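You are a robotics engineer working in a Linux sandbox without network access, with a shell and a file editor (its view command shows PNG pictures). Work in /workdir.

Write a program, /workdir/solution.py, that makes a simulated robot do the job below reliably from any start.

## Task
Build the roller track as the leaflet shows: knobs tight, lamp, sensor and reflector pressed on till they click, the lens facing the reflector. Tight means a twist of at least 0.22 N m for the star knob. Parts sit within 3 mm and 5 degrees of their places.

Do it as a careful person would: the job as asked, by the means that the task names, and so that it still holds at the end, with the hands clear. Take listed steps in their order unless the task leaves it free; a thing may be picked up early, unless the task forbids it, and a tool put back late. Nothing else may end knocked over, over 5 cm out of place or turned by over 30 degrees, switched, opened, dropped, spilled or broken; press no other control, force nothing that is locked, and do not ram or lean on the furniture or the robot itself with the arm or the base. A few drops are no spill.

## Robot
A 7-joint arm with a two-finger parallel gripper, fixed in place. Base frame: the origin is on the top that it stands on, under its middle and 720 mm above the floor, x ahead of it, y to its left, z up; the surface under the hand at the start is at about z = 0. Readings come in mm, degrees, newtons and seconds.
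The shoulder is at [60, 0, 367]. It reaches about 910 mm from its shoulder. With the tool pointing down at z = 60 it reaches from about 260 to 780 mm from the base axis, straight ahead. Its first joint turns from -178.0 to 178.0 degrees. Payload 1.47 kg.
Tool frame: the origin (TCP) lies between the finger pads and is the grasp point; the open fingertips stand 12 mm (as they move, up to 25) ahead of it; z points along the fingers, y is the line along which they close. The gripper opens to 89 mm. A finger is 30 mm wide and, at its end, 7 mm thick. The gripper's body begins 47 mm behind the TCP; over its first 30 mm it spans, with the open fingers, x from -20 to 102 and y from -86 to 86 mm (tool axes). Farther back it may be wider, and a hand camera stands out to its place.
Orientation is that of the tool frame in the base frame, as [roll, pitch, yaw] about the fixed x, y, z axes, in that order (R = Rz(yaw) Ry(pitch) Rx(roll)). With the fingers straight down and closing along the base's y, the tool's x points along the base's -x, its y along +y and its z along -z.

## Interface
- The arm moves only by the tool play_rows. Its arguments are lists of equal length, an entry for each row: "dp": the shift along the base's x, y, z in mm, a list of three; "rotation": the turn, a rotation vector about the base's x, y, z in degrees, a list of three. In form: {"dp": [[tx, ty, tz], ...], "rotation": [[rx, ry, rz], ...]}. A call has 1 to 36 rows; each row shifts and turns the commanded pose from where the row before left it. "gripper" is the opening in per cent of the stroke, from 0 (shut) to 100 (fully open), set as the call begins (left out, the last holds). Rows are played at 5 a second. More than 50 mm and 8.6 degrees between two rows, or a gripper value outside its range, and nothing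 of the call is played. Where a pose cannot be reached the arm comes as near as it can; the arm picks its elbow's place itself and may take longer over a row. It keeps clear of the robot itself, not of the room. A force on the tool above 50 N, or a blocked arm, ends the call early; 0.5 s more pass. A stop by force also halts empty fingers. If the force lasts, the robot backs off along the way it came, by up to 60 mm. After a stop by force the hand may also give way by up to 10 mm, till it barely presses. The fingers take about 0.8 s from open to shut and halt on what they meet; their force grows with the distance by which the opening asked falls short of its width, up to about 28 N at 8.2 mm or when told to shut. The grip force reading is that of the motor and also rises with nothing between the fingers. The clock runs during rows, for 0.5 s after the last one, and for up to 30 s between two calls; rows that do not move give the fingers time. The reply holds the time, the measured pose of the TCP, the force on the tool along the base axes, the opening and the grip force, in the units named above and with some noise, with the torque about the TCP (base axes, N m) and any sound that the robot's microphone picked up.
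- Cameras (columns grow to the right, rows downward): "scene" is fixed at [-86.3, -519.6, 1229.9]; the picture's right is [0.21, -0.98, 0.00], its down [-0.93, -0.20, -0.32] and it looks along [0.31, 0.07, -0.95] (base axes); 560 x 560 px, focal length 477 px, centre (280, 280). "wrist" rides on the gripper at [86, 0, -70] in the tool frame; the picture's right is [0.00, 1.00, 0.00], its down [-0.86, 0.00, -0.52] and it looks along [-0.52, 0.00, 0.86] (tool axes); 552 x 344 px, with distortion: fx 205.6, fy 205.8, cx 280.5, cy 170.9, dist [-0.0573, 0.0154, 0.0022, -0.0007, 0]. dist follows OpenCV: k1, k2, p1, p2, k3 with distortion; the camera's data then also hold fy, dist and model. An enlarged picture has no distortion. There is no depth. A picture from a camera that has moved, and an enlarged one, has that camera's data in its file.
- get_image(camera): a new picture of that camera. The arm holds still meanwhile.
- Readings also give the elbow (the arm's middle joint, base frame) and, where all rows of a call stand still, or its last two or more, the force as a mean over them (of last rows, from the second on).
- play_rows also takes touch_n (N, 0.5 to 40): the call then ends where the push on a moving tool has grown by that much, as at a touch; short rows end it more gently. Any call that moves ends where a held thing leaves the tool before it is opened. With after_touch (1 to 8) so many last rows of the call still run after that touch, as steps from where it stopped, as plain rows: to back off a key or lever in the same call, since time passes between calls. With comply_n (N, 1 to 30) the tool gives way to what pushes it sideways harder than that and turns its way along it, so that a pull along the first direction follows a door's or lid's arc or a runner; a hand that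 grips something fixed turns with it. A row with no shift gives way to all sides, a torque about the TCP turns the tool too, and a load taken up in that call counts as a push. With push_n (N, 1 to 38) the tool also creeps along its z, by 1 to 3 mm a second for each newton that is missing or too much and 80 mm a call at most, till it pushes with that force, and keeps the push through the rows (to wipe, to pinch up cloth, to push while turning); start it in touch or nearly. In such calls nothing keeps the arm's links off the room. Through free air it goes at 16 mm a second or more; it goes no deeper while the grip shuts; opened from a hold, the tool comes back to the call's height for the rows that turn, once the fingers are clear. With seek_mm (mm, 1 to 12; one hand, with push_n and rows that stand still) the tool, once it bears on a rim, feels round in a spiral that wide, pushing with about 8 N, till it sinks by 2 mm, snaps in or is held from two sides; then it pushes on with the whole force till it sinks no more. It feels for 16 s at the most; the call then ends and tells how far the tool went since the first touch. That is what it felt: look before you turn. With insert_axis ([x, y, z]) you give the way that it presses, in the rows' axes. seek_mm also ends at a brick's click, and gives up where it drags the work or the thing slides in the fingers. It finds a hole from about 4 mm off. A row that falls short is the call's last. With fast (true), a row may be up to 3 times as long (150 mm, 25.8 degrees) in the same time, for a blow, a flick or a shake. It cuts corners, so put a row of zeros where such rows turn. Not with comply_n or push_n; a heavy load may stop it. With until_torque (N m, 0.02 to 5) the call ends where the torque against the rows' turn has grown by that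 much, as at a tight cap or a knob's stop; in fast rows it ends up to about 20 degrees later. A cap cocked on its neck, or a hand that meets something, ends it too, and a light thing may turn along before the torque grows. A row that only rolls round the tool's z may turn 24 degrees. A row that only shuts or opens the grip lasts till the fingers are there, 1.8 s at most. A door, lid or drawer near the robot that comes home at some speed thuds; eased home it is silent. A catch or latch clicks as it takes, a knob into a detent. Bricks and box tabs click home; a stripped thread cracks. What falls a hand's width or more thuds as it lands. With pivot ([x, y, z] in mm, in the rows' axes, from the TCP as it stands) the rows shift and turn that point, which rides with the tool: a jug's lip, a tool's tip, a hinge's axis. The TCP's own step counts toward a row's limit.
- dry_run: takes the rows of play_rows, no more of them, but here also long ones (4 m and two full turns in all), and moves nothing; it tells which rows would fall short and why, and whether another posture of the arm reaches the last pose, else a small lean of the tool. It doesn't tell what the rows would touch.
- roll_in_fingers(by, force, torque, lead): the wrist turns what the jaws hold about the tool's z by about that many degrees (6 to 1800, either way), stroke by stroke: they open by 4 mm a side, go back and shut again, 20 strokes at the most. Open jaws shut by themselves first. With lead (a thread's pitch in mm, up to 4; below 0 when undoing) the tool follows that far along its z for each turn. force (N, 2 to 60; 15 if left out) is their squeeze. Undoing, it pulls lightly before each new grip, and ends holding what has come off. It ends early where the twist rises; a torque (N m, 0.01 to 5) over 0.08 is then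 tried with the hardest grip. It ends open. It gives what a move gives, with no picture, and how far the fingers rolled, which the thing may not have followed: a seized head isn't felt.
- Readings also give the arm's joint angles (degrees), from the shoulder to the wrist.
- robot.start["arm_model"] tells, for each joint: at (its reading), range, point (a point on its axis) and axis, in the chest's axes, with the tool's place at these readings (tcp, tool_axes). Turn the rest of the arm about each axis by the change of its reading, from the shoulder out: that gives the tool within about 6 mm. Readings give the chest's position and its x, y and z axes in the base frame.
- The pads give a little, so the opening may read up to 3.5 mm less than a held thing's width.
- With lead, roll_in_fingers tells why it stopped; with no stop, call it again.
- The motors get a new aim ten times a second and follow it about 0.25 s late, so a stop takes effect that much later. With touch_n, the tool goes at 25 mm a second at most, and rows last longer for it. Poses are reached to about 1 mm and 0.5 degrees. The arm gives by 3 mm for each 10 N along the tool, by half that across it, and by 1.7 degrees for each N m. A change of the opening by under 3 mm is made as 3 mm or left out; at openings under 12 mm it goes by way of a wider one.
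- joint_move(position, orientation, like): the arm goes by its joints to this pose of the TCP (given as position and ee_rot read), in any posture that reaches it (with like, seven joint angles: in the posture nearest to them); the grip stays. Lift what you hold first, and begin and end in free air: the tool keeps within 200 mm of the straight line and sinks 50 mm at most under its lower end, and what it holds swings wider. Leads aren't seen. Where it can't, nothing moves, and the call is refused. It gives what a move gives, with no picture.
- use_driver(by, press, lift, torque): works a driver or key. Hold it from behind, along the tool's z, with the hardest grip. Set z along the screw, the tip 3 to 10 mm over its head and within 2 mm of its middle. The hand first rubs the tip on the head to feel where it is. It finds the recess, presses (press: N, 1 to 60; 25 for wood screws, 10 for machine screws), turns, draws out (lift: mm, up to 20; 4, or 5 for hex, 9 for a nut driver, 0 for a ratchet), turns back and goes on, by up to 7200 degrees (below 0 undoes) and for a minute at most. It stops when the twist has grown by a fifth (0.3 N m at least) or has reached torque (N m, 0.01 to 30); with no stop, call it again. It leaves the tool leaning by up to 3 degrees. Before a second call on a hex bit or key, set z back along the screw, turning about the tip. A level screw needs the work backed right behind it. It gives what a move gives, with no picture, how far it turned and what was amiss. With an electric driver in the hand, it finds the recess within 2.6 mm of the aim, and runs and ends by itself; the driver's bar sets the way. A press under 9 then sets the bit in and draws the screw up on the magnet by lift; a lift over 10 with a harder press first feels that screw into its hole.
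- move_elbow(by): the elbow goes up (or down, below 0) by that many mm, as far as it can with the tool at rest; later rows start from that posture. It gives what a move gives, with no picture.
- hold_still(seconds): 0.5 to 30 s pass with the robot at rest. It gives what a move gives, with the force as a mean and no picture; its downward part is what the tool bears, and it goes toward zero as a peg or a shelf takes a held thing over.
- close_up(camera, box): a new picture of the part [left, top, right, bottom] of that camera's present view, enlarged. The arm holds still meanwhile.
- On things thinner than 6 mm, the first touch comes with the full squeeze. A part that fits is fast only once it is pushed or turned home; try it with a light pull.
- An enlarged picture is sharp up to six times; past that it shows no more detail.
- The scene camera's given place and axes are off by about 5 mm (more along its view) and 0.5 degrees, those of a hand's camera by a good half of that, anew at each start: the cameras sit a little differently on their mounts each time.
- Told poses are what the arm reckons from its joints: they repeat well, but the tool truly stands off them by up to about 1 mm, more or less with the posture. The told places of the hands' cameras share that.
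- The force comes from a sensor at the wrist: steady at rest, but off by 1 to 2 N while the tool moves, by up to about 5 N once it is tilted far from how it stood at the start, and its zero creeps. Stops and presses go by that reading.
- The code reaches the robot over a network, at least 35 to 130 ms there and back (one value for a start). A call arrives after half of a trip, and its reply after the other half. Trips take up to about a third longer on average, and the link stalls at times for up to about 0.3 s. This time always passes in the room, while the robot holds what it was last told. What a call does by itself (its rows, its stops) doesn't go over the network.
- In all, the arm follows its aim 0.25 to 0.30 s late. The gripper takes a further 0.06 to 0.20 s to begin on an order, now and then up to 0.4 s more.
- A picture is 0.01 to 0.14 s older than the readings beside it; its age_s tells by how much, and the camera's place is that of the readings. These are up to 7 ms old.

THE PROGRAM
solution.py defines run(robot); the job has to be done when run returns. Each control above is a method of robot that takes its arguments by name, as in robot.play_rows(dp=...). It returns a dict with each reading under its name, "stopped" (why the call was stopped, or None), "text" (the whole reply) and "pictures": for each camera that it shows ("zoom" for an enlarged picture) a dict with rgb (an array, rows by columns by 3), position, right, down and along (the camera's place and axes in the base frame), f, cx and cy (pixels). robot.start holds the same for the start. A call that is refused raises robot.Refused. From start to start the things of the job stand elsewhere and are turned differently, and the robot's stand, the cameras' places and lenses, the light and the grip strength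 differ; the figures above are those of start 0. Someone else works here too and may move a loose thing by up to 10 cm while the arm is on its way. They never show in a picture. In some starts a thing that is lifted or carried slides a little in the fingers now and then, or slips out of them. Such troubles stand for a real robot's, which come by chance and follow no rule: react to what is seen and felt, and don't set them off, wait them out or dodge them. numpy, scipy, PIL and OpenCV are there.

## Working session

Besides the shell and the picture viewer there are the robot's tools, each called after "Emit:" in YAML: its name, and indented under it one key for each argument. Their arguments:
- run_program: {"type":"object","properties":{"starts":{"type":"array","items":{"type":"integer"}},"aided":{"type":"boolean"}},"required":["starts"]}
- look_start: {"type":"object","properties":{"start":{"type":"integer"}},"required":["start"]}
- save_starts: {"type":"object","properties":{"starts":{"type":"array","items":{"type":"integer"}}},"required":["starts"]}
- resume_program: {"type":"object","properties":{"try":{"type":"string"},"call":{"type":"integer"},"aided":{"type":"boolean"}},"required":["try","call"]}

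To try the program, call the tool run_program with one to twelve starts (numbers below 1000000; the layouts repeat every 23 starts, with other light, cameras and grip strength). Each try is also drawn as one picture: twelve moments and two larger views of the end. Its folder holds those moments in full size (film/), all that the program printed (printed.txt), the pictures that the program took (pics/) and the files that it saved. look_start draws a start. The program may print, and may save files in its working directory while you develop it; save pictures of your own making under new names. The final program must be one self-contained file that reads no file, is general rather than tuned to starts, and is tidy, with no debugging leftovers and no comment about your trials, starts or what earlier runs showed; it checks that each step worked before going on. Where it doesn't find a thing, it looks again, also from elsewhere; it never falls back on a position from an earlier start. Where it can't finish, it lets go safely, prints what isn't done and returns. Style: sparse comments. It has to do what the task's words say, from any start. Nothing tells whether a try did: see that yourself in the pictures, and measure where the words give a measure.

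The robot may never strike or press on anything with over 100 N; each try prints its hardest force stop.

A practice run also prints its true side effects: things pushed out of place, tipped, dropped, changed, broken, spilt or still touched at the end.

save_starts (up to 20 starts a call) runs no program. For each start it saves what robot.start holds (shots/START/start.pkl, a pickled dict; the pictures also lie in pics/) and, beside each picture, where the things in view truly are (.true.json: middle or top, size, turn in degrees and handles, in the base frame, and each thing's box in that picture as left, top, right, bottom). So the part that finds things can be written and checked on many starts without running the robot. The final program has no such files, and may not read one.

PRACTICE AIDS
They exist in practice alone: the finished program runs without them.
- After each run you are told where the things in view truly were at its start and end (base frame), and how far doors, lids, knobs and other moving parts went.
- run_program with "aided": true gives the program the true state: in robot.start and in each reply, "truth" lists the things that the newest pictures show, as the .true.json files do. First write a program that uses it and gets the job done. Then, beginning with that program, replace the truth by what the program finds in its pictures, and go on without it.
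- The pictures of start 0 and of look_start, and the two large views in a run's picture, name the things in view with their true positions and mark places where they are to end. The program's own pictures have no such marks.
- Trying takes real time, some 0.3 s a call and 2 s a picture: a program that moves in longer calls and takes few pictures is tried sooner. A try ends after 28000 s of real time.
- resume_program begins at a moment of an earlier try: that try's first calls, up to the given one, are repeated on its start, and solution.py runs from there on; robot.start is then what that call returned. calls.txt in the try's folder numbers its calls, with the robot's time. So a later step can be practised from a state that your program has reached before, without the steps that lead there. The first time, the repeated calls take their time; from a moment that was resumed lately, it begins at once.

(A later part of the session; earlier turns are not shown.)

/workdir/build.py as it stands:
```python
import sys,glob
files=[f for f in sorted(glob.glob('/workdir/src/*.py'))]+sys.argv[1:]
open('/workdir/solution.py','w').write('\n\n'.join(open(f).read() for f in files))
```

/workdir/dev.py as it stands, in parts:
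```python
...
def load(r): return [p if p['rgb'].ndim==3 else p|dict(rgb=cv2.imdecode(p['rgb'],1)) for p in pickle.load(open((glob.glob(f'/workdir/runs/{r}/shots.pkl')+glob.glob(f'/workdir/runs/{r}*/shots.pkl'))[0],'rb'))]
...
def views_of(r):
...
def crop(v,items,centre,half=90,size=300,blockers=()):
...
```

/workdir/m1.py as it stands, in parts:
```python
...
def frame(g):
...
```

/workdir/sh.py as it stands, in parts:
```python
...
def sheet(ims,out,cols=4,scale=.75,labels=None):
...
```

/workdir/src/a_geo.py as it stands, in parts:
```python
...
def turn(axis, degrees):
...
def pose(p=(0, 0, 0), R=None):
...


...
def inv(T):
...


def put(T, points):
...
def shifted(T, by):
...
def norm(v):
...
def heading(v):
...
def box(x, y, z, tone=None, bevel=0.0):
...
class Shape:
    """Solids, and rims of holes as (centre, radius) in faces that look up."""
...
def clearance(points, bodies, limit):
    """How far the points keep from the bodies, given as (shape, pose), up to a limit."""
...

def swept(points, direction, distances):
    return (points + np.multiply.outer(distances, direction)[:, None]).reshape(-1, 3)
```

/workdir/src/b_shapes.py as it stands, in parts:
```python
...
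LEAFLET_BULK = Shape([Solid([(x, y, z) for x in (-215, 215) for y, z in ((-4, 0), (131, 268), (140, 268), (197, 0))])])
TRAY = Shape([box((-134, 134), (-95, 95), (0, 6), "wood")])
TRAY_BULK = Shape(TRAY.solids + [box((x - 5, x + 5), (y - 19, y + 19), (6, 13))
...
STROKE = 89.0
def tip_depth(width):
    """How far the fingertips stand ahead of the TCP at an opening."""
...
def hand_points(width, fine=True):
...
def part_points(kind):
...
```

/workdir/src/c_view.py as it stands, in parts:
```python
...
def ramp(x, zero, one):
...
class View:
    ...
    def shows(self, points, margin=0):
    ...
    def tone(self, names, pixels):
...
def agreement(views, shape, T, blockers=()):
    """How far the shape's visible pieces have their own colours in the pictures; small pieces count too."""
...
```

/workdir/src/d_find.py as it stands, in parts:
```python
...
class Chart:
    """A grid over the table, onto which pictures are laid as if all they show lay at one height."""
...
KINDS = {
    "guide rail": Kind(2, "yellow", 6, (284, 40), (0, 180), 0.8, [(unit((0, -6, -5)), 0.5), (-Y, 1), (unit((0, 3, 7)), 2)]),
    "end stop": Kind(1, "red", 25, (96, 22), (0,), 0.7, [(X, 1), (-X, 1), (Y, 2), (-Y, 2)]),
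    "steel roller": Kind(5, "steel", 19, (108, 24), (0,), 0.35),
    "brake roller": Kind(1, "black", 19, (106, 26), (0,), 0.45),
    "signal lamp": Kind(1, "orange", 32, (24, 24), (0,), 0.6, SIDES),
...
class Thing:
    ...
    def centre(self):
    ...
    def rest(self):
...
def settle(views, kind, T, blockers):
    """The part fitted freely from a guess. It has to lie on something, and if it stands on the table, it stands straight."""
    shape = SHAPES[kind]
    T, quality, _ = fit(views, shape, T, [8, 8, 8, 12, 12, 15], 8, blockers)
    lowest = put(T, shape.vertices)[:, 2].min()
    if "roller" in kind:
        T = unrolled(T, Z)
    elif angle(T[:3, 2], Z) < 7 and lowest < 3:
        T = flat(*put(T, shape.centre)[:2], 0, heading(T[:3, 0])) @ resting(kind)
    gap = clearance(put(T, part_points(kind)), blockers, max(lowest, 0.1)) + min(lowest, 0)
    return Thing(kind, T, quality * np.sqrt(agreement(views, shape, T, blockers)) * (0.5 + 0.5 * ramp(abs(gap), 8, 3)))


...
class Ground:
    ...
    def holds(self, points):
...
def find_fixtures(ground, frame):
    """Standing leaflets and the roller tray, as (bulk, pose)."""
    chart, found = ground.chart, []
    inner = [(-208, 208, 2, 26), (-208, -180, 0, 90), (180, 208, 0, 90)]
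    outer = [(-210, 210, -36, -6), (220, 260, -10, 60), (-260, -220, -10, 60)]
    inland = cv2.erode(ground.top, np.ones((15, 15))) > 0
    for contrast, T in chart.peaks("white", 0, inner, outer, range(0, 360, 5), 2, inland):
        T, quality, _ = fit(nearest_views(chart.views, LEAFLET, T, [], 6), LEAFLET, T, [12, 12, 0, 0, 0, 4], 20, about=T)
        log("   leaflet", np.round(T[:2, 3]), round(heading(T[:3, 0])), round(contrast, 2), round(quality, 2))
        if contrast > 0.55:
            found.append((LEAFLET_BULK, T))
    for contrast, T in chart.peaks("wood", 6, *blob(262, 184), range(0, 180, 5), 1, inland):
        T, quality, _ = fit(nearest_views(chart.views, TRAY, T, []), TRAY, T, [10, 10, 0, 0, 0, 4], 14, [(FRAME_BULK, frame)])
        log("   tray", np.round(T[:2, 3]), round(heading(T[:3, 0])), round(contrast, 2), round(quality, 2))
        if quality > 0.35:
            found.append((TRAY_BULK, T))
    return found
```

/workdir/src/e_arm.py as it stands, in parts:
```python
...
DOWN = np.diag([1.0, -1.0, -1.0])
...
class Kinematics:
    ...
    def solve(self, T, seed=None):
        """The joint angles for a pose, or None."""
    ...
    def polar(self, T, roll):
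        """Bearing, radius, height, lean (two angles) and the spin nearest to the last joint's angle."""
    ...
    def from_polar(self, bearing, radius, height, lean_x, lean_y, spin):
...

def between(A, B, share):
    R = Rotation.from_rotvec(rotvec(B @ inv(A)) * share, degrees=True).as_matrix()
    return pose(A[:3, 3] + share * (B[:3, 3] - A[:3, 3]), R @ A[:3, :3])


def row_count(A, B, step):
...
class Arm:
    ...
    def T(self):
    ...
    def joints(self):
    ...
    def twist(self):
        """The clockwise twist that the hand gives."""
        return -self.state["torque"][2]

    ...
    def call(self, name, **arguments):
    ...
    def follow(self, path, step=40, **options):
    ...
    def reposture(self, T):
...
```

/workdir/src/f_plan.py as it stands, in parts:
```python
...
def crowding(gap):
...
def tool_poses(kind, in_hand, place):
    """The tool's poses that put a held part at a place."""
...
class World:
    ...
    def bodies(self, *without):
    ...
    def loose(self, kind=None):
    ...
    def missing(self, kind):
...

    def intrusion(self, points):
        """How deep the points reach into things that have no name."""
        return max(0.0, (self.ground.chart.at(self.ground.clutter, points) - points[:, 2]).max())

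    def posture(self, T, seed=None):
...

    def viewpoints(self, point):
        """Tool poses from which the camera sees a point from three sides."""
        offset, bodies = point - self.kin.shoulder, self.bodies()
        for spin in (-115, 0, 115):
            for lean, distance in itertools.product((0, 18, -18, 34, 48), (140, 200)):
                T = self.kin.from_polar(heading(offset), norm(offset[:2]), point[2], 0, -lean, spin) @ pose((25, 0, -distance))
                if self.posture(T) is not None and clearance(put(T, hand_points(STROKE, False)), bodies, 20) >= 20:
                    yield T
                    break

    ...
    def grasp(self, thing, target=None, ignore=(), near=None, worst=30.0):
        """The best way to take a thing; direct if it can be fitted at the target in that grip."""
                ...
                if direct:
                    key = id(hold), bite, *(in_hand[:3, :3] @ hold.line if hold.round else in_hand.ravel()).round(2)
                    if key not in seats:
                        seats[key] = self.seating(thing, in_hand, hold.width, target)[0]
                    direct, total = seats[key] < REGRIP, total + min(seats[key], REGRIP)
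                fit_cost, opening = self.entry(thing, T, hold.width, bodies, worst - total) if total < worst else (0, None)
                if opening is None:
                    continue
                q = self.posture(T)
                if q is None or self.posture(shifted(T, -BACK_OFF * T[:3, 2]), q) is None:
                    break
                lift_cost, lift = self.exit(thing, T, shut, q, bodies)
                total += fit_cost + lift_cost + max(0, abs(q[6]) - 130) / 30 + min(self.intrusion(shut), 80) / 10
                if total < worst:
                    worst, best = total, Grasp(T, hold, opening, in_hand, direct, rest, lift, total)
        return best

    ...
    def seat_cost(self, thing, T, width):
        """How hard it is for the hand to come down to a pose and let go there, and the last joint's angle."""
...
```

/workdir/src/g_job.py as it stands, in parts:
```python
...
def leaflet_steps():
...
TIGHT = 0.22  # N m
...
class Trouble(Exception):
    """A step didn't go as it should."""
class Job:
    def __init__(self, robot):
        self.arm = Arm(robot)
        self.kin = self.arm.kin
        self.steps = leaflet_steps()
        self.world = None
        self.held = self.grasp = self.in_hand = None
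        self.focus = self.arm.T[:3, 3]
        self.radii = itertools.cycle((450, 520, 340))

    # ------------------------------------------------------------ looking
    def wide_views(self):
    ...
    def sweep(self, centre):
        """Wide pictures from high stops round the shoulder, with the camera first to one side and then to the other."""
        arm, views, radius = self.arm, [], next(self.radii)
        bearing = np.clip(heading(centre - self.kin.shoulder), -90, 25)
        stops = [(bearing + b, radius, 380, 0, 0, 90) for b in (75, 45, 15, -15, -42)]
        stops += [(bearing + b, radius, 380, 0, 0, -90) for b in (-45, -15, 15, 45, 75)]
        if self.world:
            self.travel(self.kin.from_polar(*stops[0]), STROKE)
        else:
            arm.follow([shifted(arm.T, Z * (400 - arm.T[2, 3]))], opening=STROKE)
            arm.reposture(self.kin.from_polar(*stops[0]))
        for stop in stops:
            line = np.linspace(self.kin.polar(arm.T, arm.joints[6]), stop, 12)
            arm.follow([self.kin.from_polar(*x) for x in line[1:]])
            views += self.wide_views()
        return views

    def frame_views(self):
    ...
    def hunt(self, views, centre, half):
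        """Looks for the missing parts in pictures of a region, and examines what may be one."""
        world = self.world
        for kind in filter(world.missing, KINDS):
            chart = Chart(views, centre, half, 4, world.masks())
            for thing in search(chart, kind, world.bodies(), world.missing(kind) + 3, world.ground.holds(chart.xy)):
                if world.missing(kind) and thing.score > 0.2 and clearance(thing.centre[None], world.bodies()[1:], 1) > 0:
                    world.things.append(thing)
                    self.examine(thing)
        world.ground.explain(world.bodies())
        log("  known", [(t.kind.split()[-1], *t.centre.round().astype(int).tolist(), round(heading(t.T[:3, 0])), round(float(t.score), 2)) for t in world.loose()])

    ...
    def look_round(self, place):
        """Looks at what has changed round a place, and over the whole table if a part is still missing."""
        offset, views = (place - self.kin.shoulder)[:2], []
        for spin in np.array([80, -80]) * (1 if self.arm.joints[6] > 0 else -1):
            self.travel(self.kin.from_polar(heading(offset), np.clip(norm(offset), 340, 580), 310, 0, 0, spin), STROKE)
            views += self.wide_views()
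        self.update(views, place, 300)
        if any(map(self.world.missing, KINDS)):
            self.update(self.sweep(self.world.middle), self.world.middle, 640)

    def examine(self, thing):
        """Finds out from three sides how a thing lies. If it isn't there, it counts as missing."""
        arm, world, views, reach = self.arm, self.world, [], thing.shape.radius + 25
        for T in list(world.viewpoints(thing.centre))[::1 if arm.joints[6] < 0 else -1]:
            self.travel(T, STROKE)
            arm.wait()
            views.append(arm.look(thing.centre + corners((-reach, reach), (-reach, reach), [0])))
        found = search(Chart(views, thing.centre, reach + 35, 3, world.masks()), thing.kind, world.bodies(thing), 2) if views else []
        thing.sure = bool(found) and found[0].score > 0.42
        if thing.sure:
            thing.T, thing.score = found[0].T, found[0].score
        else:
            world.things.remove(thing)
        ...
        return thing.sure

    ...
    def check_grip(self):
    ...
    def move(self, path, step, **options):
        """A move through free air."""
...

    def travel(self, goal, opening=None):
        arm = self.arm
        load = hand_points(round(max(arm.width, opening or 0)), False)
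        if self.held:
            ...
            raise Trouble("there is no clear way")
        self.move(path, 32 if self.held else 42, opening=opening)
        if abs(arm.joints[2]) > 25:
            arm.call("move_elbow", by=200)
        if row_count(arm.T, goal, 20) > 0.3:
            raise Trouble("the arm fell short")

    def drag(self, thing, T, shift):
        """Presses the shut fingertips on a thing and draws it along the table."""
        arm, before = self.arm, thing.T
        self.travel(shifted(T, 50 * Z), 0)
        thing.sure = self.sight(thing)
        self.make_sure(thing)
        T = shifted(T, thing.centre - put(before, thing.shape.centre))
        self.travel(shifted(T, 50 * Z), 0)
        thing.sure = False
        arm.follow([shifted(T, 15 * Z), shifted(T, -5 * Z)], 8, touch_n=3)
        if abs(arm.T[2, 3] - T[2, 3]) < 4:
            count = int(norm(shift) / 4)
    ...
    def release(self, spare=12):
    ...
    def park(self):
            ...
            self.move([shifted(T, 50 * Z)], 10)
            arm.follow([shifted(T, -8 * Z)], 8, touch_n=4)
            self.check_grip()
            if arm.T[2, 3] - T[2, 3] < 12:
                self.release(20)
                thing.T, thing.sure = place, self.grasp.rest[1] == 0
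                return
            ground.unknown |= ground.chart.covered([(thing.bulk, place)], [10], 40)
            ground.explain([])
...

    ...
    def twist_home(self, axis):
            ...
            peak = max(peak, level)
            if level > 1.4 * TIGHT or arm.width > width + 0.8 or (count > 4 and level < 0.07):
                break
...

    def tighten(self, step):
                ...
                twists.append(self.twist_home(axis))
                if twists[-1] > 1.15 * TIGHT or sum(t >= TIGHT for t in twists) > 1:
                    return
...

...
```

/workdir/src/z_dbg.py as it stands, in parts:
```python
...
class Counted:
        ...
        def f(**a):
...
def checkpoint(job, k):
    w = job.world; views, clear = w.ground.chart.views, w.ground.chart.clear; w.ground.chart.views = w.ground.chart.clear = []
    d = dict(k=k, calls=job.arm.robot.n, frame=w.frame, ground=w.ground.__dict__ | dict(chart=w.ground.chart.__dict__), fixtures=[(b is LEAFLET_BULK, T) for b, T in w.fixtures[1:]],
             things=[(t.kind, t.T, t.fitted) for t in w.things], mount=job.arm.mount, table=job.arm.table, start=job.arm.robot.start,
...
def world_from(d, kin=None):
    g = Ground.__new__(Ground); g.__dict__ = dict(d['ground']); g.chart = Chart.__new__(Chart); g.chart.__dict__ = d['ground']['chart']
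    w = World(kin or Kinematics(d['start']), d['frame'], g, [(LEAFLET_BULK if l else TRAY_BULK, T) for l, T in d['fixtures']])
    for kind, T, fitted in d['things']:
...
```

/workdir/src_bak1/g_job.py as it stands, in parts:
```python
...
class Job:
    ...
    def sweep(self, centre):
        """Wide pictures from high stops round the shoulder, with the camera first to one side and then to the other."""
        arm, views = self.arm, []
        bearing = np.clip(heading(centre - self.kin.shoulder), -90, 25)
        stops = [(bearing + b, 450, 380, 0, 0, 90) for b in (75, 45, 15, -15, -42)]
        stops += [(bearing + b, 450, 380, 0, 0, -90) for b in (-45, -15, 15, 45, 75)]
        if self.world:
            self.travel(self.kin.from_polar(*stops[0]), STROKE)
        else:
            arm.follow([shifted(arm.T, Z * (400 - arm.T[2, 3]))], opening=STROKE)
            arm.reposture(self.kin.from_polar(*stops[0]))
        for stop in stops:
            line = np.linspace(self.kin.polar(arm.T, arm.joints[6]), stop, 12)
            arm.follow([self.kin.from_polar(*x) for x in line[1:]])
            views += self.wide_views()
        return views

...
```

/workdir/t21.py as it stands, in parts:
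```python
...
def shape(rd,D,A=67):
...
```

```bash
cd /workdir && cp -r src src_bak2 && python3 - <<'E'
import re
def sub(f,a,b,n=1):
    s=open(f).read(); assert s.count(a)>=1,(f,a); open(f,'w').write(s.replace(a,b) if n==0 else s.replace(a,b,n))
sub('src/e_arm.py','return -self.state["torque"][2]','return self.state["torque"][2]')
sub('src/b_shapes.py','TRAY = Shape(','WALL = Shape([box((-1100, 1100), (195, 250), (0, 1200))])\nTRAY = Shape(')
sub('src/d_find.py','''    """Standing leaflets and the roller tray, as (bulk, pose)."""''','''    """Standing leaflets, the wall that they back onto and the roller tray, as (bulk, pose)."""''')
sub('src/d_find.py','''            found.append((LEAFLET_BULK, T))
''','''            found.append((LEAFLET_BULK, T))
    found += [(WALL, T) for _, T in found[:1]]
''')
sub('src/a_geo.py','''def swept(''','''def overlap(points, bodies):
    """The share of the points that lie in or on the bodies."""
    return np.any([bulk.gap(put(inv(T), points), 2) < 1.5 for bulk, T in bodies], 0).mean()


def swept(''')
sub('src/d_find.py','''    gap = clearance(put(T, part_points(kind)), blockers, max(lowest, 0.1)) + min(lowest, 0)
    return Thing(kind, T, quality * np.sqrt(agreement(views, shape, T, blockers)) * (0.5 + 0.5 * ramp(abs(gap), 8, 3)))''',
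'''    body = put(T, part_points(kind))
    gap = clearance(body, blockers, max(lowest, 0.1)) + min(lowest, 0)
    possible = (0.5 + 0.5 * ramp(abs(gap), 8, 3)) * ramp(overlap(body, blockers), 0.6, 0.4)
    return Thing(kind, T, quality * np.sqrt(agreement(views, shape, T, blockers)) * possible)''')
sub('src/f_plan.py','''    def intrusion(''','''    def lookalikes(self, kind, *without):
        """The pieces of known things that have a kind's colours."""
        tones = KINDS[kind].tones.replace("white", "steel").split()
        return [(s, t.T) for t in self.things if t not in without for s in t.shape.solids if s.tone.replace("white", "steel") in tones]

    def search(self, views, kind, centre, half, count, *without):
        """Where parts of a kind may lie, best first. Known things are blanked out, unless that leaves nothing clear."""
        found, alike = [], self.lookalikes(kind, *without)
        for masks in [alike, []] if alike else [[]]:
            chart = Chart(views, centre, half, 3 if half < 250 else 4, self.masks() + masks)
            found += search(chart, kind, self.bodies(*without), count, self.ground.holds(chart.xy))
            if any(t.score > KINDS[kind].clear for t in found):
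                break
        return sorted(found, key=lambda t: -t.score)

    def intrusion(''')
sub('src/z_dbg.py',"fixtures=[(b is LEAFLET_BULK, T) for b, T in w.fixtures[1:]]","fixtures=[(b is LEAFLET_BULK, T) for b, T in w.fixtures[1:] if b is not WALL]")
sub('src/z_dbg.py',"for l, T in d['fixtures']])","for l, T in d['fixtures']] + [(WALL, T) for l, T in d['fixtures'][:1] if l])")
E
grep -n -E '# picture|examined|lump|STEP' runs/017_start2/log.txt | awk -F: '{print $2}' | sed -n '/STEP 4/,/STEP 5/p' | awk '/picture/{p=$3;next}{print p, $0}' | grep -E 'examined' | cut -c1-150; cat t23.py | head -30
```

```text
57   examined steel roller [ 283.4 -161.2   44.9] up [0. 0. 1.] yaw 0 [0.72, 0.32]
60   examined steel roller [ 383.4 -161.6   44.9] up [0. 0. 1.] yaw 0 [0.15, 0.1]
87   examined steel roller [  94.1 -840.    26.7] up [-0.22 -0.    0.98] yaw -8 [0.4, 0.35]
114   examined steel roller [272.4 -78.8  15.4] up [-0.  0.  1.] yaw -177 [0.46, 0.4]
118   examined steel roller [360.1 -80.   14.1] up [-0.01  0.    1.  ] yaw -177 [0.51, 0.21]
122   examined steel roller [400.3 -78.9  14.5] up [-0.  0.  1.] yaw -177 [0.48, 0.0]
126   examined steel roller [400.  -78.9  14.4] up [-0.01  0.    1.  ] yaw -177 [0.51, 0.05]
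from dev import *
import dev,time
dev.log=print
def go(run,state,idx,kind,c,half,skip=None):
    V=views_of(run); w=world_from(pickle.load(open(f'runs/{run}/state{state:02d}.pkl','rb')))
    out=[t for t in w.loose(kind) if skip is None or norm(t.centre[:2]-skip)<30]
    t0=time.time(); ch=Chart([V[i] for i in idx],c,half,4,w.masks())
    f=search(ch,kind,w.bodies(*out),3,w.ground.holds(ch.xy)); print(f'{time.time()-t0:.1f}s')
    return [crop(V[i],[(f[0].shape,f[0].T)],f[0].centre,f[0].shape.radius+20,220) for i in idx if V[i].shows(f[0].centre[None])[0]][:3]
ims=[]
ims+=go('015_start2',14,[102,103,104,105],'light sensor',(450,-535),300)
ims+=go('015_start2',14,[106,107,108,109,110],'light sensor',(570,-555),80)
ims+=go('014_start7',11,[84,85,86,87],'star knob',(400,-300),300)
ims+=go('015_start1',3,[46,47,48,49],'steel roller',(246,94),300,np.array([245,95]))
ims+=go('015_start2',1,[35,36,37,38],'steel roller',(196,-467),300,np.array([272,-78]))
sheet(ims,'tmp/a.png',6,1.0)
```

```bash
cd /workdir && cat > t25.py <<'E'
from dev import *
import dev,time
dev.log=lambda *a: None
cache={}
ims=[]
def go(run,state,idx,kind,c,half,count=2):
    V=cache.setdefault(run,None) or cache.__setitem__(run,views_of(run)) or cache[run]
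    w=world_from(pickle.load(open(f'runs/{run}/state{state:02d}.pkl','rb')))
    t0=time.time(); f=w.search([V[i] for i in idx],kind,np.array(c),half,count,*w.loose(kind))
    print(run,idx[0],f'{time.time()-t0:.1f}s',[(t.centre.round().astype(int).tolist(),round(float(t.score),2)) for t in f[:4]])
    if f: ims.extend([crop(V[i],[(f[0].shape,f[0].T)],f[0].centre,f[0].shape.radius+20,250) for i in idx if V[i].shows(f[0].centre[None])[0]][:3])
go('017_start2',4,[55,56,57],'steel roller',(272,-79),130)
go('017_start2',4,[85,86,87],'steel roller',(94,-840),130)
go('017_start2',4,[112,113,114],'steel roller',(272,-79),130)
go('017_start2',4,[120,121,122],'steel roller',(400,-79),130)
go('017_start0',4,[48,49,50,51],'steel roller',(265,-134),300,4)
go('017_start2',4,list(range(65,85)),'steel roller',(284,-330),640,4)
sheet(ims,'tmp/a.png',6,1.0)
E
OMP_NUM_THREADS=1 python3 t25.py
```

```text
017_start2 55 1.0s [([272, -79, 15], 0.48), ([259, -105, 116], 0.01)]
017_start2 85 1.6s [([129, -854, 41], 0.2), ([129, -854, 41], 0.2), ([5, -832, 75], 0.1), ([5, -832, 75], 0.1)]
017_start2 112 1.0s [([272, -79, 15], 0.46), ([267, -107, 115], 0.01)]
017_start2 120 1.0s [([400, -79, 14], 0.49), ([455, -85, 100], 0.02)]
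017_start0 48 2.2s [([265, -131, 17], 0.45), ([264, -132, 18], 0.18), ([288, -156, 89], 0.07), ([298, -133, 30], 0.05)]
017_start2 65 5.3s [([272, -78, 14], 0.59), ([474, -831, 37], 0.25), ([93, -837, 31], 0.21), ([-58, -807, 71], 0.14)]
```

View /workdir/tmp/a.png

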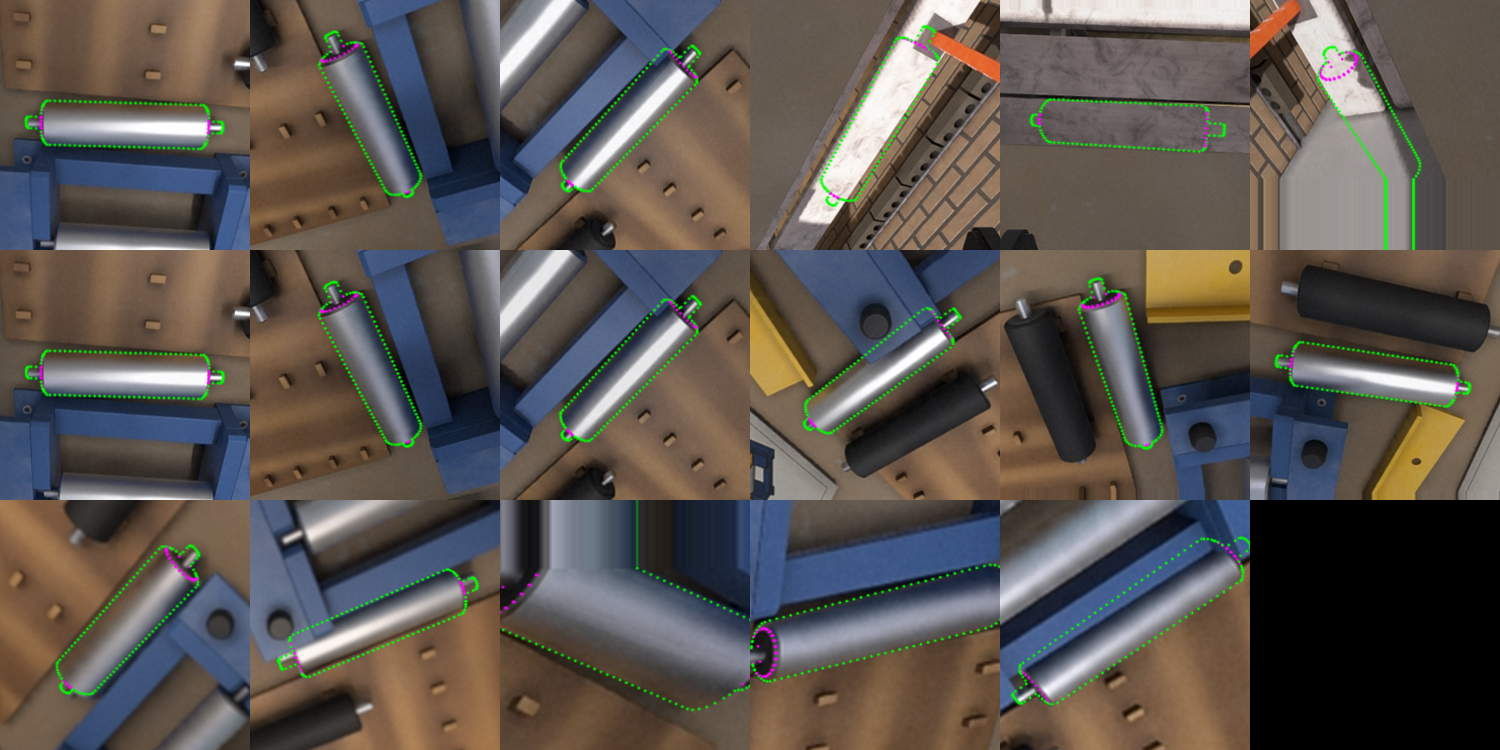

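```bash
cd /workdir && cat > sub.py <<'E'
def sub(f,a,b,n=1):
    f='/workdir/src/'+f+'.py'; s=open(f).read(); assert s.count(a)>=1,(f,a); open(f,'w').write(s.replace(a,b) if n==0 else s.replace(a,b,n))
E
python3 - <<'E'
from sub import sub
sub('g_job','''        self.radii = itertools.cycle((450, 520, 340))
''','''        self.offsets = itertools.cycle((0, 15, -8))
''')
sub('g_job','''        arm, views, radius = self.arm, [], next(self.radii)
        bearing = np.clip(heading(centre - self.kin.shoulder), -90, 25)
        stops = [(bearing + b, radius, 380, 0, 0, 90) for b in (75, 45, 15, -15, -42)]
        stops += [(bearing + b, radius, 380, 0, 0, -90) for b in (-45, -15, 15, 45, 75)]
        if self.world:
            self.travel(self.kin.from_polar(*stops[0]), STROKE)
        else:
            arm.follow([shifted(arm.T, Z * (400 - arm.T[2, 3]))], opening=STROKE)
            arm.reposture(self.kin.from_polar(*stops[0]))
        for stop in stops:
            line = np.linspace(self.kin.polar(arm.T, arm.joints[6]), stop, 12)
            arm.follow([self.kin.from_polar(*x) for x in line[1:]])
            views += self.wide_views()
        return views
''','''        arm, views = self.arm, []
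        bearing = np.clip(heading(centre - self.kin.shoulder), -90, 25) + next(self.offsets)
        stops = [self.kin.perch(bearing + b, 90) for b in (75, 45, 15, -15, -42)]
        stops += [self.kin.perch(bearing + b, -90) for b in (-45, -15, 15, 45, 75)]
        if self.world:
            self.travel(stops[0], STROKE)
        else:
            arm.follow([shifted(arm.T, Z * (400 - arm.T[2, 3]))], opening=STROKE)
        for stop in stops:
            arm.reposture(stop)
            views += self.wide_views()
        return views
''')
sub('e_arm','''

def between(''','''
    def perch(self, bearing, spin):
        """A pose high over the table, with the upper arm about upright."""
        return self.from_polar(bearing, 430, 380, 0, 0, spin)


def between(''')
sub('g_job','''            chart = Chart(views, centre, half, 4, world.masks())
            for thing in search(chart, kind, world.bodies(), world.missing(kind) + 3, world.ground.holds(chart.xy)):
                if world.missing(kind) and thing.score > 0.2 and clearance(thing.centre[None], world.bodies()[1:], 1) > 0:
                    world.things.append(thing)
                    self.examine(thing)
''','''            tried = []
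            for thing in world.search(views, kind, centre, half, world.missing(kind) + 3):
                if world.missing(kind) and thing.score > 0.15 and all(norm(thing.centre - t.centre) > 20 for t in world.things + tried):
                    tried.append(thing)
                    world.things.append(thing)
                    self.examine(thing)
''')
sub('g_job','''        offset, views = (place - self.kin.shoulder)[:2], []
        for spin in np.array([80, -80]) * (1 if self.arm.joints[6] > 0 else -1):
            self.travel(self.kin.from_polar(heading(offset), np.clip(norm(offset), 340, 580), 310, 0, 0, spin), STROKE)
            views += self.wide_views()
''','''        offset, views = (place - self.kin.shoulder)[:2], []
        for spin in np.array([80, -80]) * (1 if self.arm.joints[6] > 0 else -1):
            stops = (self.kin.from_polar(heading(offset), np.clip(norm(offset), 340, limit), 320, 0, 0, spin) for limit in (580, 500, 420))
            self.travel(next(filter(self.world.is_free, stops), self.kin.perch(heading(offset), spin)), STROKE)
            views += self.wide_views()
''')
sub('f_plan','''        offset, bodies = point - self.kin.shoulder, self.bodies()
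''','''        offset = point - self.kin.shoulder
''')
sub('f_plan','''                if self.posture(T) is not None and clearance(put(T, hand_points(STROKE, False)), bodies, 20) >= 20:
''','''                if self.is_free(T):
''')
sub('f_plan','''    def viewpoints(''','''    def is_free(self, T):
        return self.posture(T) is not None and clearance(put(T, hand_points(STROKE, False)), self.bodies(), 20) >= 20

    def viewpoints(''')
sub('g_job','''        arm, world, views, reach = self.arm, self.world, [], thing.shape.radius + 25
''','''        arm, world, views, reach = self.arm, self.world, [], thing.shape.radius + 25
        thing.sure = False
''')
sub('g_job','''        found = search(Chart(views, thing.centre, reach + 35, 3, world.masks()), thing.kind, world.bodies(thing), 2) if views else []
        thing.sure = bool(found) and found[0].score > 0.42
''','''        found = world.search(views, thing.kind, thing.centre, reach + 35, 2, thing) if views else []
        thing.sure = bool(found) and found[0].score > min(KINDS[thing.kind].clear, 0.42)
''')
sub('g_job','''    def travel(self, goal, opening=None):
''','''    def cross(self, goal, opening):
''')
sub('g_job','''        self.move(path, 32 if self.held else 42, opening=opening)
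        if abs(arm.joints[2]) > 25:
            arm.call("move_elbow", by=200)
        if row_count(arm.T, goal, 20) > 0.3:
            raise Trouble("the arm fell short")
''','''        self.move(path, 32 if self.held else 42, opening=opening)
        if 25 < abs(arm.joints[2]) < 80 and goal[2, 3] < 300:
            arm.call("move_elbow", by=200)

    def travel(self, goal, opening=None):
        """Goes to a pose by a clear way. Where the shoulder has wound round on the way, it is unwound high up."""
        arm = self.arm
        self.cross(goal, opening)
        if abs(arm.joints[2]) > 50 or row_count(arm.T, goal, 20) > 0.3:
            bearing, *_, spin = self.kin.polar(arm.T, arm.joints[6])
            perch = self.kin.perch(bearing, np.clip(spin, -120, 120))
            self.cross(perch, opening)
            arm.reposture(perch)
            self.cross(goal, opening)
        if row_count(arm.T, goal, 20) > 0.3:
            raise Trouble("the arm fell short")
''')
sub('g_job','''            arm.follow([shifted(T, -8 * Z)], 8, touch_n=4)
            self.check_grip()
            if arm.T[2, 3] - T[2, 3] < 12:
                self.release(20)
                thing.T, thing.sure = place, self.grasp.rest[1] == 0
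                return
''','''            arm.follow([shifted(T, -16 * Z)], 8, touch_n=4)
            self.check_grip()
            above = arm.T[2, 3] - T[2, 3]
            if above < 12:
                self.release(20)
                thing.T, thing.sure = place, self.grasp.rest[1] == 0 and abs(above) < 3
                return
''')
sub('g_job','level > 1.4 * TIGHT','level > 1.6 * TIGHT')
sub('g_job','if twists[-1] > 1.15 * TIGHT or sum(t >= TIGHT for t in twists) > 1:','if twists[-1] > 1.3 * TIGHT or sum(t > 1.1 * TIGHT for t in twists) > 1:')
sub('f_plan','''        q = self.posture(T)
        if q is None or self.posture(shifted(T, 45 * Z), q) is None:
            return np.inf, 0
        points = swept(put(T, hand_points(round(width) + 10)), Z, [0, 12, 30])
        return crowding(1 + clearance(points, self.bodies(thing), 7)) / 3, q[6]
''','''        q = self.posture(T)
        above = None if q is None else self.posture(shifted(T, 45 * Z), q)
        if above is None:
            return np.inf, 0
        points = swept(put(T, hand_points(round(width) + 10)), Z, [0, 12, 30])
        cramped = ramp(np.minimum(above - self.kin.limits[:, 0], self.kin.limits[:, 1] - above)[:6].min(), 3, 0)
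        return crowding(1 + clearance(points, self.bodies(thing), 7)) / 3 + 1.5 * cramped, q[6]
''')
E
python3 - <<'E'
import pickle
d=pickle.load(open('/workdir/shots/0/start.pkl','rb')); print(d['arm_model']['range'])
E
python3 build.py && grep -n "turned from" runs/017_start4/log.txt | head -14; sed -n '/STEP 8/,/twists/p' runs/017_start4/log.txt | grep -E '^    \. ' | sed -n '12,24p' | cut -c1-250
```

```text
[[-175.0, 175.0], [-116.0, 118.0], [-175.0, 175.0], [-3.0, 181.0], [-175.0, 175.0], [-95.0, 178.0], [-175.0, 175.0]]
651:  turned from 0 twist -0.0 width 30.1 False
657:  turned from 0 twist -0.04 width 30.1 False
663:  turned from 1 twist 0.01 width 30.1 False
669:  turned from -0 twist 0.01 width 30.1 False
675:  turned from 0 twist -0.0 width 30.1 False
681:  turned from 0 twist 0.01 width 30.1 False
687:  turned from 0 twist -0.01 width 30.1 False
693:  turned from 0 twist -0.05 width 30.1 False
699:  turned from 0 twist 0.09 width 30.1 stopped in row 3: the torque grew by the amount asked; the commanded pose is now the measured one
712:  turned from 25 twist 0.24 width 30.1 stopped in row 2: the torque grew by the amount asked; the commanded pose is now the measured one
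729:  turned from -17 twist 0.38 width 30.1 stopped in row 2: the torque grew by the amount asked; the commanded pose is now the measured one
744:  turned from -4 twist 0.1 width 31.2 stopped in row 2: the torque grew by the amount asked; the commanded pose is now the measured one
759:  turned from 6 twist 0.13 width 32.3 stopped in row 2: the torque grew by the amount asked; the commanded pose is now the measured one
802:  turned from -8 twist 0.21 width 30.4 stopped in row 2: the torque grew by the amount asked; the commanded pose is now the measured one
    . 812.2 play_ [-0.4 -0.0 -31.7] {'touch_n': 4} p[370.4 -199.3 112.9] r[179.8 0.0 90.3] F[-0.1 -0.3 1.3] T[0.03 0.03 0.02] w30.1/26.5 q[-31 8 -1 150 1 22 -124] stopped in row 9: the force on the tool changed by as much as was asked; the commanded 
    . 814.5 play_ [0.0 0.0 0.0] {'push_n': 7 'insert_axis': [0 0 -1] 'comply_n': 1} p[369.7 -199.9 108.4] r[-179.5 -0.2 90.3] F[-1.19 -0.53 5.08] T[0.07 0.06 -0.01] w30.1/26.9 q[-31 9 -1 150 0 22 -123]  
    . 821.4 play_ [0.3 1.3 0.0] {'push_n': 5 'comply_n': 2 'insert_axis': [0 0 -1] 'until_torque': 0.2} p[369.9 -198.8 107.8] r[-179.5 -0.3 -150.1] F[-0.5 -0.7 4.7] T[0.04 0.04 0.05] w30.1/27.2 q[8 12 -37 150 18 21 104]  
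    . 823.2 play_ [0.0 0.0 0.0] {'gripper': 49.4} p[369.9 -198.8 107.7] r[-179.5 -0.2 -150.0] F[0.21 -0.28 0.86] T[0.0 0.01 0.02] w44.0/0.1 q[8 12 -37 150 18 21 104]  
    . 826.0 play_ [-0.4 -0.9 0.0] {'fast': True} p[369.3 -199.4 107.0] r[-179.7 0.0 90.4] F[-0.1 -0.3 0.9] T[0.04 -0.02 0.01] w44.0/0.1 q[-32 10 0 150 0 21 -123]  
    . 826.9 play_ [0.2 0.2 -3.8] {} p[369.6 -199.6 103.3] r[-179.7 0.0 89.7] F[0.1 -0.3 0.7] T[0.06 0.02 0.01] w44.0/0.1 q[-32 10 0 150 0 20 -122]  
    . 828.8 play_ [0.0 0.0 0.0] {'gripper': 0.0} p[369.6 -199.6 103.4] r[-179.7 0.0 89.7] F[-0.15 -0.22 0.87] T[0.07 0.02 0.01] w30.1/27.1 q[-32 10 0 150 0 20 -122]  
    . 835.4 play_ [0.2 0.8 -0.7] {'until_torque': 0.1} p[369.6 -199.0 102.6] r[-179.7 -0.1 -150.2] F[0.4 -0.3 0.9] T[0.05 -0.01 0.0] w30.1/26.3 q[8 13 -37 150 22 21 101]  
    . 836.7 play_ [0.0 0.0 0.0] {'gripper': 49.4} p[369.5 -198.0 102.6] r[-179.7 -0.1 -150.2] F[0.12 -0.27 0.73] T[-0.02 0.01 0.0] w43.5/0.1 q[8 13 -37 150 22 21 102]  
    . 839.6 play_ [0.9 -1.7 0.0] {'fast': True} p[370.5 -200.2 103.2] r[-180.0 -0.1 90.1] F[0.2 -0.2 0.7] T[0.03 0.04 0.01] w43.5/0.0 q[-35 10 2 150 0 20 -123]  
    . 840.5 play_ [-1.0 1.0 -0.0] {} p[370.2 -199.2 103.1] r[-180.0 -0.2 89.8] F[0.2 -0.3 0.5] T[0.04 0.05 0.0] w43.5/0.0 q[-34 10 2 150 0 20 -122]  
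    . 841.7 play_ [0.0 0.0 0.0] {'gripper': 0.0} p[369.4 -199.0 103.1] r[180.0 -0.2 89.4] F[-0.22 -0.18 0.87] T[0.08 0.09 0.0] w30.1/27.0 q[-34 10 2 150 0 20 -122]  
    . 849.6 play_ [-0.0 -0.3 -0.7] {'until_torque': 0.1} p[369.3 -199.3 102.4] r[-179.9 -0.2 -150.4] F[-1.9 -1.4 0.4] T[-0.01 0.0 0.04] w30.1/26.8 q[10 14 -38 149 23 22 101]  
```

```bash
cd /workdir && sed -n '/grasp steel roller cost 0.9/,/TROUBLE/p' runs/017_start3/log.txt | cut -c1-200 | tail -12; cat > t26.py <<'E'
from dev import *
w=world_from(pickle.load(open('runs/017_start3/state00.pkl','rb')))
th=w.loose('steel roller')[0]; target=w.frame@leaflet_steps()[0].place
for tilt in range(-30,31,6):
    tool=pose((0,0,0),turn(Y,0))@pose(R=DOWN@turn(Y,tilt))@pose((0,0,11-tip_depth(30)))
    ih=inv(tool)
    print(tilt,[(round(float(w.seat_cost(th,T,30)[0]),2), None if w.kin.solve(T) is None else w.kin.solve(T).round()) for T in tool_poses(th.kind,ih,target)])
E
python3 t26.py
```

```text
    . 561.8 play_ [0.1 0.2 0.1] {'gripper': 58.4} p[97.2 -275.5 121.5] r[179.8 0.3 -94.4] F[0.4 -0.8 0.1] T[0.12 0.05 0.01] w52.0/0.1 q[71 8 -150 168 12 21 4]  
    . 563.7 play_ [0.1 0.3 -29.8] {'touch_n': 6} p[97.1 -274.6 91.9] r[-179.8 0.1 -94.3] F[0.4 -0.8 0.1] T[0.11 0.06 0.01] w52.0/0.0 q[66 -1 -149 168 -2 12 13]  
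    . 566.2 play_ [0.2 -0.6 -45.2] {'touch_n': 6} p[96.8 -275.2 46.9] r[180.0 -0.3 -94.3] F[0.1 -0.6 0.1] T[0.09 0.01 0.02] w52.0/0.1 q[80 -16 -175 162 -49 2 49]  
    . 568.1 play_ [0.0 0.0 0.0] {'gripper': 0.0} p[96.9 -275.1 46.8] r[180.0 -0.3 -94.2] F[0.24 -0.61 0.35] T[0.09 0.02 0.01] w29.9/27.7 q[80 -16 -175 162 -49 2 48]  
    . 571.8 play_ [0.0 0.0 75.0] {'touch_n': 12} p[97.2 -275.6 122.1] r[180.0 -0.4 -94.3] F[0.4 -0.6 -0.4] T[0.1 0.05 0.02] w29.9/27.9 q[54 11 -129 167 24 21 -4]  
    . 572.8 hold_  {'seconds': 0.5} p[97.3 -275.4 121.9] r[-180.0 -0.3 -94.2] F[0.2 -0.66 -0.24] T[0.08 0.02 0.01] w29.9/27.3 q[54 11 -129 167 24 21 -4]  
    # picture 85
  in hand star knob change [-1.5  0.4  1.5 -0. ] score 0.97
  in hand star knob change [-1.6  0.4  1.6  0.3] score 0.97
  in hand star knob change [-1.6  0.4  1.6  0.4] score 0.97
    . 575.1 play_ [271.5 175.9 16.3] {} p[176.5 -264.9 150.0] r[179.8 -0.1 -44.2] F[0.2 -0.3 -0.3] T[0.05 0.01 0.02] w0.0/22.5 q[73 18 -133 164 26 30 -40] stopped in row 9: the held thing left the too
TROUBLE the star knob slipped out
-30 [(0.0, array([-10.,  19.,  -1., 149.,  -8.,  42.,  -4.])), (inf, None)]
-24 [(0.0, array([-11.,  15.,  -1., 154.,  -8.,  34.,  -4.])), (inf, None)]
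-18 [(0.0, array([-13.,  12.,  -1., 160.,  -9.,  26.,  -5.])), (inf, None)]
-12 [(0.0, array([-14.,   9.,  -1., 165., -10.,  18.,  -5.])), (inf, None)]
-6 [(0.0, array([-17.,   8.,  -1., 170., -12.,   8.,  -5.])), (inf, None)]
0 [(1.34, array([-15.,   8.,   0., 175.,  -0.,  -3., -15.])), (inf, None)]
6 [(inf, None), (inf, None)]
12 [(inf, None), (inf, None)]
18 [(inf, None), (inf, None)]
24 [(inf, None), (inf, None)]
30 [(inf, None), (inf, None)]
```

Emit:
run_program:
  starts: [5,6,7,8,0]
  aided: true

```text
start 5: the program ran to its end; ended at 1268 s after 683 calls; force stops 0; side effects: none; picture: runs/018_start5/film.png
truly, at the start (base frame, mm): steel roller middle [245.0, 95.0, 21.0], turned -90.0 degrees; steel roller middle [245.0, 33.0, 21.0], turned -90.0 degrees; steel roller middle [89.0, -263.0, 15.0], turned 131.0 degrees; steel roller middle [401.0, 95.0, 21.0], turned -90.0 degrees; steel roller middle [401.0, 33.0, 21.0], turned -90.0 degrees; brake roller middle [401.0, -29.0, 21.0], turned -90.0 degrees; guide rail middle [420.0, -223.0, 11.0], turned -84.0 degrees; guide rail middle [500.0, -607.0, 11.0], turned -97.0 degrees; end stop middle [68.0, -621.0, 23.0], turned -170.0 degrees; star knob middle [424.0, -479.0, 18.0], turned -6.0 degrees; star knob middle [240.0, -549.0, 18.0], turned -53.0 degrees; star knob middle [134.0, -541.0, 18.0], turned 170.0 degrees; star knob middle [355.0, -726.0, 18.0], turned 155.0 degrees; light sensor middle [63.0, -358.0, 25.0], turned 84.0 degrees; reflector middle [127.0, -597.0, 27.0], turned -47.0 degrees; signal lamp middle [152.0, -482.0, 26.0], turned -64.0 degrees
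truly, at the end (base frame, mm): steel roller middle [283.0, -367.0, 44.0], turned -90.0 degrees; steel roller middle [283.0, -264.0, 44.0], turned -90.0 degrees; steel roller middle [284.0, -160.0, 44.0], turned -90.0 degrees; steel roller middle [283.0, -213.0, 44.0], turned -90.0 degrees; steel roller middle [282.0, -316.0, 44.0], turned -90.0 degrees; brake roller middle [283.0, -421.0, 44.0], turned -90.0 degrees; guide rail middle [203.0, -291.0, 63.0], turned 90.0 degrees; guide rail middle [363.0, -291.0, 63.0], turned -90.0 degrees; end stop middle [282.0, -491.0, 75.0], turned -90.0 degrees; star knob middle [369.0, -380.0, 73.0], turned -141.0 degrees; star knob middle [369.0, -200.0, 73.0], turned 118.0 degrees; star knob middle [197.0, -200.0, 73.0], turned 161.0 degrees; star knob middle [197.0, -380.0, 73.0], turned -113.0 degrees; light sensor middle [198.0, -458.0, 77.0], turned -90.0 degrees; reflector middle [369.0, -458.0, 79.0], turned -90.0 degrees; signal lamp middle [369.0, -120.0, 78.0], turned 11.0 degrees

start 6: the program ran to its end; ended at 1284 s after 691 calls; force stops 0; side effects: none; picture: runs/018_start6/film.png
truly, at the start (base frame, mm): steel roller middle [177.0, 170.0, 21.0], turned -45.0 degrees; steel roller middle [221.0, 126.0, 21.0], turned -45.0 degrees; steel roller middle [414.0, -28.0, 15.0], turned 10.0 degrees; steel roller middle [365.0, 412.0, 15.0], turned -79.0 degrees; steel roller middle [331.0, 236.0, 21.0], turned -45.0 degrees; brake roller middle [375.0, 192.0, 21.0], turned -45.0 degrees; guide rail middle [550.0, 75.0, 11.0], turned -42.0 degrees; guide rail middle [863.0, -80.0, 11.0], turned 116.0 degrees; end stop middle [381.0, -305.0, 23.0], turned 92.0 degrees; star knob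 middle [358.0, -172.0, 18.0], turned -160.0 degrees; star knob middle [514.0, -387.0, 18.0], turned 129.0 degrees; star knob middle [623.0, -448.0, 18.0], turned -120.0 degrees; star knob middle [658.0, -340.0, 18.0], turned -38.0 degrees; light sensor middle [734.0, -149.0, 25.0], turned -149.0 degrees; reflector middle [567.0, -158.0, 27.0], turned 53.0 degrees; signal lamp middle [736.0, -384.0, 26.0], turned -143.0 degrees
truly, at the end (base frame, mm): steel roller middle [531.0, -130.0, 44.0], turned 135.0 degrees; steel roller middle [422.0, -19.0, 44.0], turned -45.0 degrees; steel roller middle [384.0, 17.0, 44.0], turned 135.0 degrees; steel roller middle [495.0, -94.0, 44.0], turned -45.0 degrees; steel roller middle [457.0, -57.0, 44.0], turned -45.0 degrees; brake roller middle [568.0, -168.0, 44.0], turned -45.0 degrees; guide rail middle [533.0, -19.0, 63.0], turned -45.0 degrees; guide rail middle [421.0, -132.0, 63.0], turned 135.0 degrees; end stop middle [619.0, -217.0, 75.0], turned 135.0 degrees; star knob middle [473.0, 49.0, 73.0], turned -19.0 degrees; star knob middle [351.0, -73.0, 73.0], turned 133.0 degrees; star knob middle [479.0, -200.0, 73.0], turned -112.0 degrees; star knob middle [600.0, -78.0, 73.0], turned -38.0 degrees; light sensor middle [535.0, -254.0, 77.0], turned -45.0 degrees; reflector middle [656.0, -133.0, 79.0], turned -45.0 degrees; signal lamp middle [416.0, 106.0, 78.0], turned -100.0 degrees

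start 7: the program ran to its end; ended at 1238 s after 660 calls; force stops 0; side effects: none; picture: runs/018_start7/film.png
truly, at the start (base frame, mm): steel roller middle [245.0, 95.0, 21.0], turned -90.0 degrees; steel roller middle [245.0, 33.0, 21.0], turned -90.0 degrees; steel roller middle [245.0, -29.0, 21.0], turned -90.0 degrees; steel roller middle [401.0, 95.0, 21.0], turned -90.0 degrees; steel roller middle [401.0, 33.0, 21.0], turned -90.0 degrees; brake roller middle [401.0, -29.0, 21.0], turned -90.0 degrees; guide rail middle [440.0, -229.0, 11.0], turned -84.0 degrees; guide rail middle [449.0, -622.0, 11.0], turned -88.0 degrees; end stop middle [283.0, -388.0, 23.0], turned 52.0 degrees; star knob middle [90.0, -289.0, 18.0], turned 6.0 degrees; star knob middle [139.0, -720.0, 18.0], turned 147.0 degrees; star knob middle [215.0, -607.0, 18.0], turned 34.0 degrees; star knob middle [129.0, -445.0, 18.0], turned 37.0 degrees; light sensor middle [121.0, -774.0, 25.0], turned 66.0 degrees; reflector middle [134.0, -579.0, 27.0], turned -62.0 degrees; signal lamp middle [594.0, -513.0, 26.0], turned 135.0 degrees
truly, at the end (base frame, mm): steel roller middle [283.0, -368.0, 44.0], turned -90.0 degrees; steel roller middle [283.0, -315.0, 44.0], turned -90.0 degrees; steel roller middle [284.0, -263.0, 44.0], turned -90.0 degrees; steel roller middle [283.0, -212.0, 44.0], turned -90.0 degrees; steel roller middle [282.0, -160.0, 44.0], turned -90.0 degrees; brake roller middle [283.0, -419.0, 44.0], turned -90.0 degrees; guide rail middle [364.0, -290.0, 63.0], turned -90.0 degrees; guide rail middle [204.0, -290.0, 63.0], turned 90.0 degrees; end stop middle [282.0, -489.0, 75.0], turned 90.0 degrees; star knob middle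 [369.0, -200.0, 73.0], turned -178.0 degrees; star knob middle [197.0, -380.0, 73.0], turned 146.0 degrees; star knob middle [197.0, -200.0, 73.0], turned 41.0 degrees; star knob middle [369.0, -380.0, 73.0], turned -153.0 degrees; light sensor middle [198.0, -458.0, 77.0], turned -90.0 degrees; reflector middle [369.0, -458.0, 79.0], turned -90.0 degrees; signal lamp middle [369.0, -120.0, 78.0], turned -177.0 degrees

start 8: the program ran to its end; ended at 1254 s after 661 calls; force stops 0; side effects: none; picture: runs/018_start8/film.png
truly, at the start (base frame, mm): steel roller middle [245.0, 95.0, 21.0], turned -90.0 degrees; steel roller middle [570.0, 132.0, 15.0], turned -42.0 degrees; steel roller middle [245.0, -29.0, 21.0], turned -90.0 degrees; steel roller middle [401.0, 95.0, 21.0], turned -90.0 degrees; steel roller middle [401.0, 33.0, 21.0], turned -90.0 degrees; brake roller middle [401.0, -29.0, 21.0], turned -90.0 degrees; guide rail middle [439.0, -311.0, 11.0], turned 86.0 degrees; guide rail middle [507.0, -633.0, 11.0], turned -114.0 degrees; end stop middle [283.0, -637.0, 23.0], turned 29.0 degrees; star knob middle [190.0, -773.0, 18.0], turned 175.0 degrees; star knob middle [116.0, -472.0, 18.0], turned -134.0 degrees; star knob middle [109.0, -573.0, 18.0], turned 106.0 degrees; star knob middle [264.0, -356.0, 18.0], turned -5.0 degrees; light sensor middle [196.0, -603.0, 25.0], turned 168.0 degrees; reflector middle [324.0, -421.0, 27.0], turned -7.0 degrees; signal lamp middle [356.0, -562.0, 26.0], turned 12.0 degrees
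truly, at the end (base frame, mm): steel roller middle [284.0, -369.0, 44.0], turned -90.0 degrees; steel roller middle [284.0, -263.0, 44.0], turned -90.0 degrees; steel roller middle [283.0, -317.0, 44.0], turned -90.0 degrees; steel roller middle [284.0, -212.0, 44.0], turned -90.0 degrees; steel roller middle [284.0, -159.0, 44.0], turned -90.0 degrees; brake roller middle [283.0, -419.0, 44.0], turned -90.0 degrees; guide rail middle [363.0, -291.0, 63.0], turned -90.0 degrees; guide rail middle [203.0, -291.0, 63.0], turned 90.0 degrees; end stop middle [282.0, -490.0, 75.0], turned 90.0 degrees; star knob middle [197.0, -380.0, 73.0], turned 127.0 degrees; star knob middle [369.0, -200.0, 73.0], turned -4.0 degrees; star knob middle [197.0, -200.0, 73.0], turned 100.0 degrees; star knob middle [369.0, -380.0, 73.0], turned -81.0 degrees; light sensor middle [198.0, -458.0, 77.0], turned -90.0 degrees; reflector middle [369.0, -458.0, 79.0], turned -90.0 degrees; signal lamp middle [369.0, -120.0, 78.0], turned 57.0 degrees

start 0: the program ran to its end; ended at 1476 s after 758 calls; force stops 0; side effects: none; picture: runs/018_start0/film.png
truly, at the start (base frame, mm): steel roller middle [63.0, -297.0, 15.0], turned 29.0 degrees; steel roller middle [195.0, -17.0, 21.0], turned -90.0 degrees; steel roller middle [195.0, -79.0, 21.0], turned -90.0 degrees; steel roller middle [428.0, 110.0, 15.0], turned 74.0 degrees; steel roller middle [351.0, -17.0, 21.0], turned -90.0 degrees; brake roller middle [351.0, -79.0, 21.0], turned -90.0 degrees; guide rail middle [356.0, -370.0, 11.0], turned -90.0 degrees; guide rail middle [422.0, -752.0, 11.0], turned -142.0 degrees; end stop middle [171.0, -669.0, 23.0], turned -72.0 degrees; star knob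 middle [233.0, -309.0, 18.0], turned -79.0 degrees; star knob middle [-42.0, -552.0, 18.0], turned 148.0 degrees; star knob middle [66.0, -405.0, 18.0], turned -145.0 degrees; star knob middle [76.0, -483.0, 18.0], turned 144.0 degrees; light sensor middle [232.0, -375.0, 25.0], turned -17.0 degrees; reflector middle [579.0, -490.0, 27.0], turned 94.0 degrees; signal lamp middle [244.0, -781.0, 26.0], turned -93.0 degrees
truly, at the end (base frame, mm): steel roller middle [234.0, -211.0, 44.0], turned 90.0 degrees; steel roller middle [233.0, -419.0, 44.0], turned -90.0 degrees; steel roller middle [233.0, -367.0, 44.0], turned -90.0 degrees; steel roller middle [234.0, -314.0, 44.0], turned 90.0 degrees; steel roller middle [233.0, -263.0, 44.0], turned -90.0 degrees; brake roller middle [232.0, -471.0, 44.0], turned -90.0 degrees; guide rail middle [313.0, -341.0, 63.0], turned -90.0 degrees; guide rail middle [154.0, -341.0, 63.0], turned 90.0 degrees; end stop middle [233.0, -541.0, 75.0], turned -90.0 degrees; star knob middle [147.0, -250.0, 73.0], turned -99.0 degrees; star knob middle [147.0, -430.0, 73.0], turned 123.0 degrees; star knob middle [319.0, -250.0, 73.0], turned -19.0 degrees; star knob middle [319.0, -430.0, 73.0], turned 145.0 degrees; light sensor middle [-17.0, -360.0, 25.0], turned 0.0 degrees; reflector middle [617.0, -523.0, 10.0], turned 49.0 degrees; signal lamp middle [244.0, -781.0, 26.0], turned -93.0 degrees
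FAILED Trouble('there is no way to grip the reflector') 13
```

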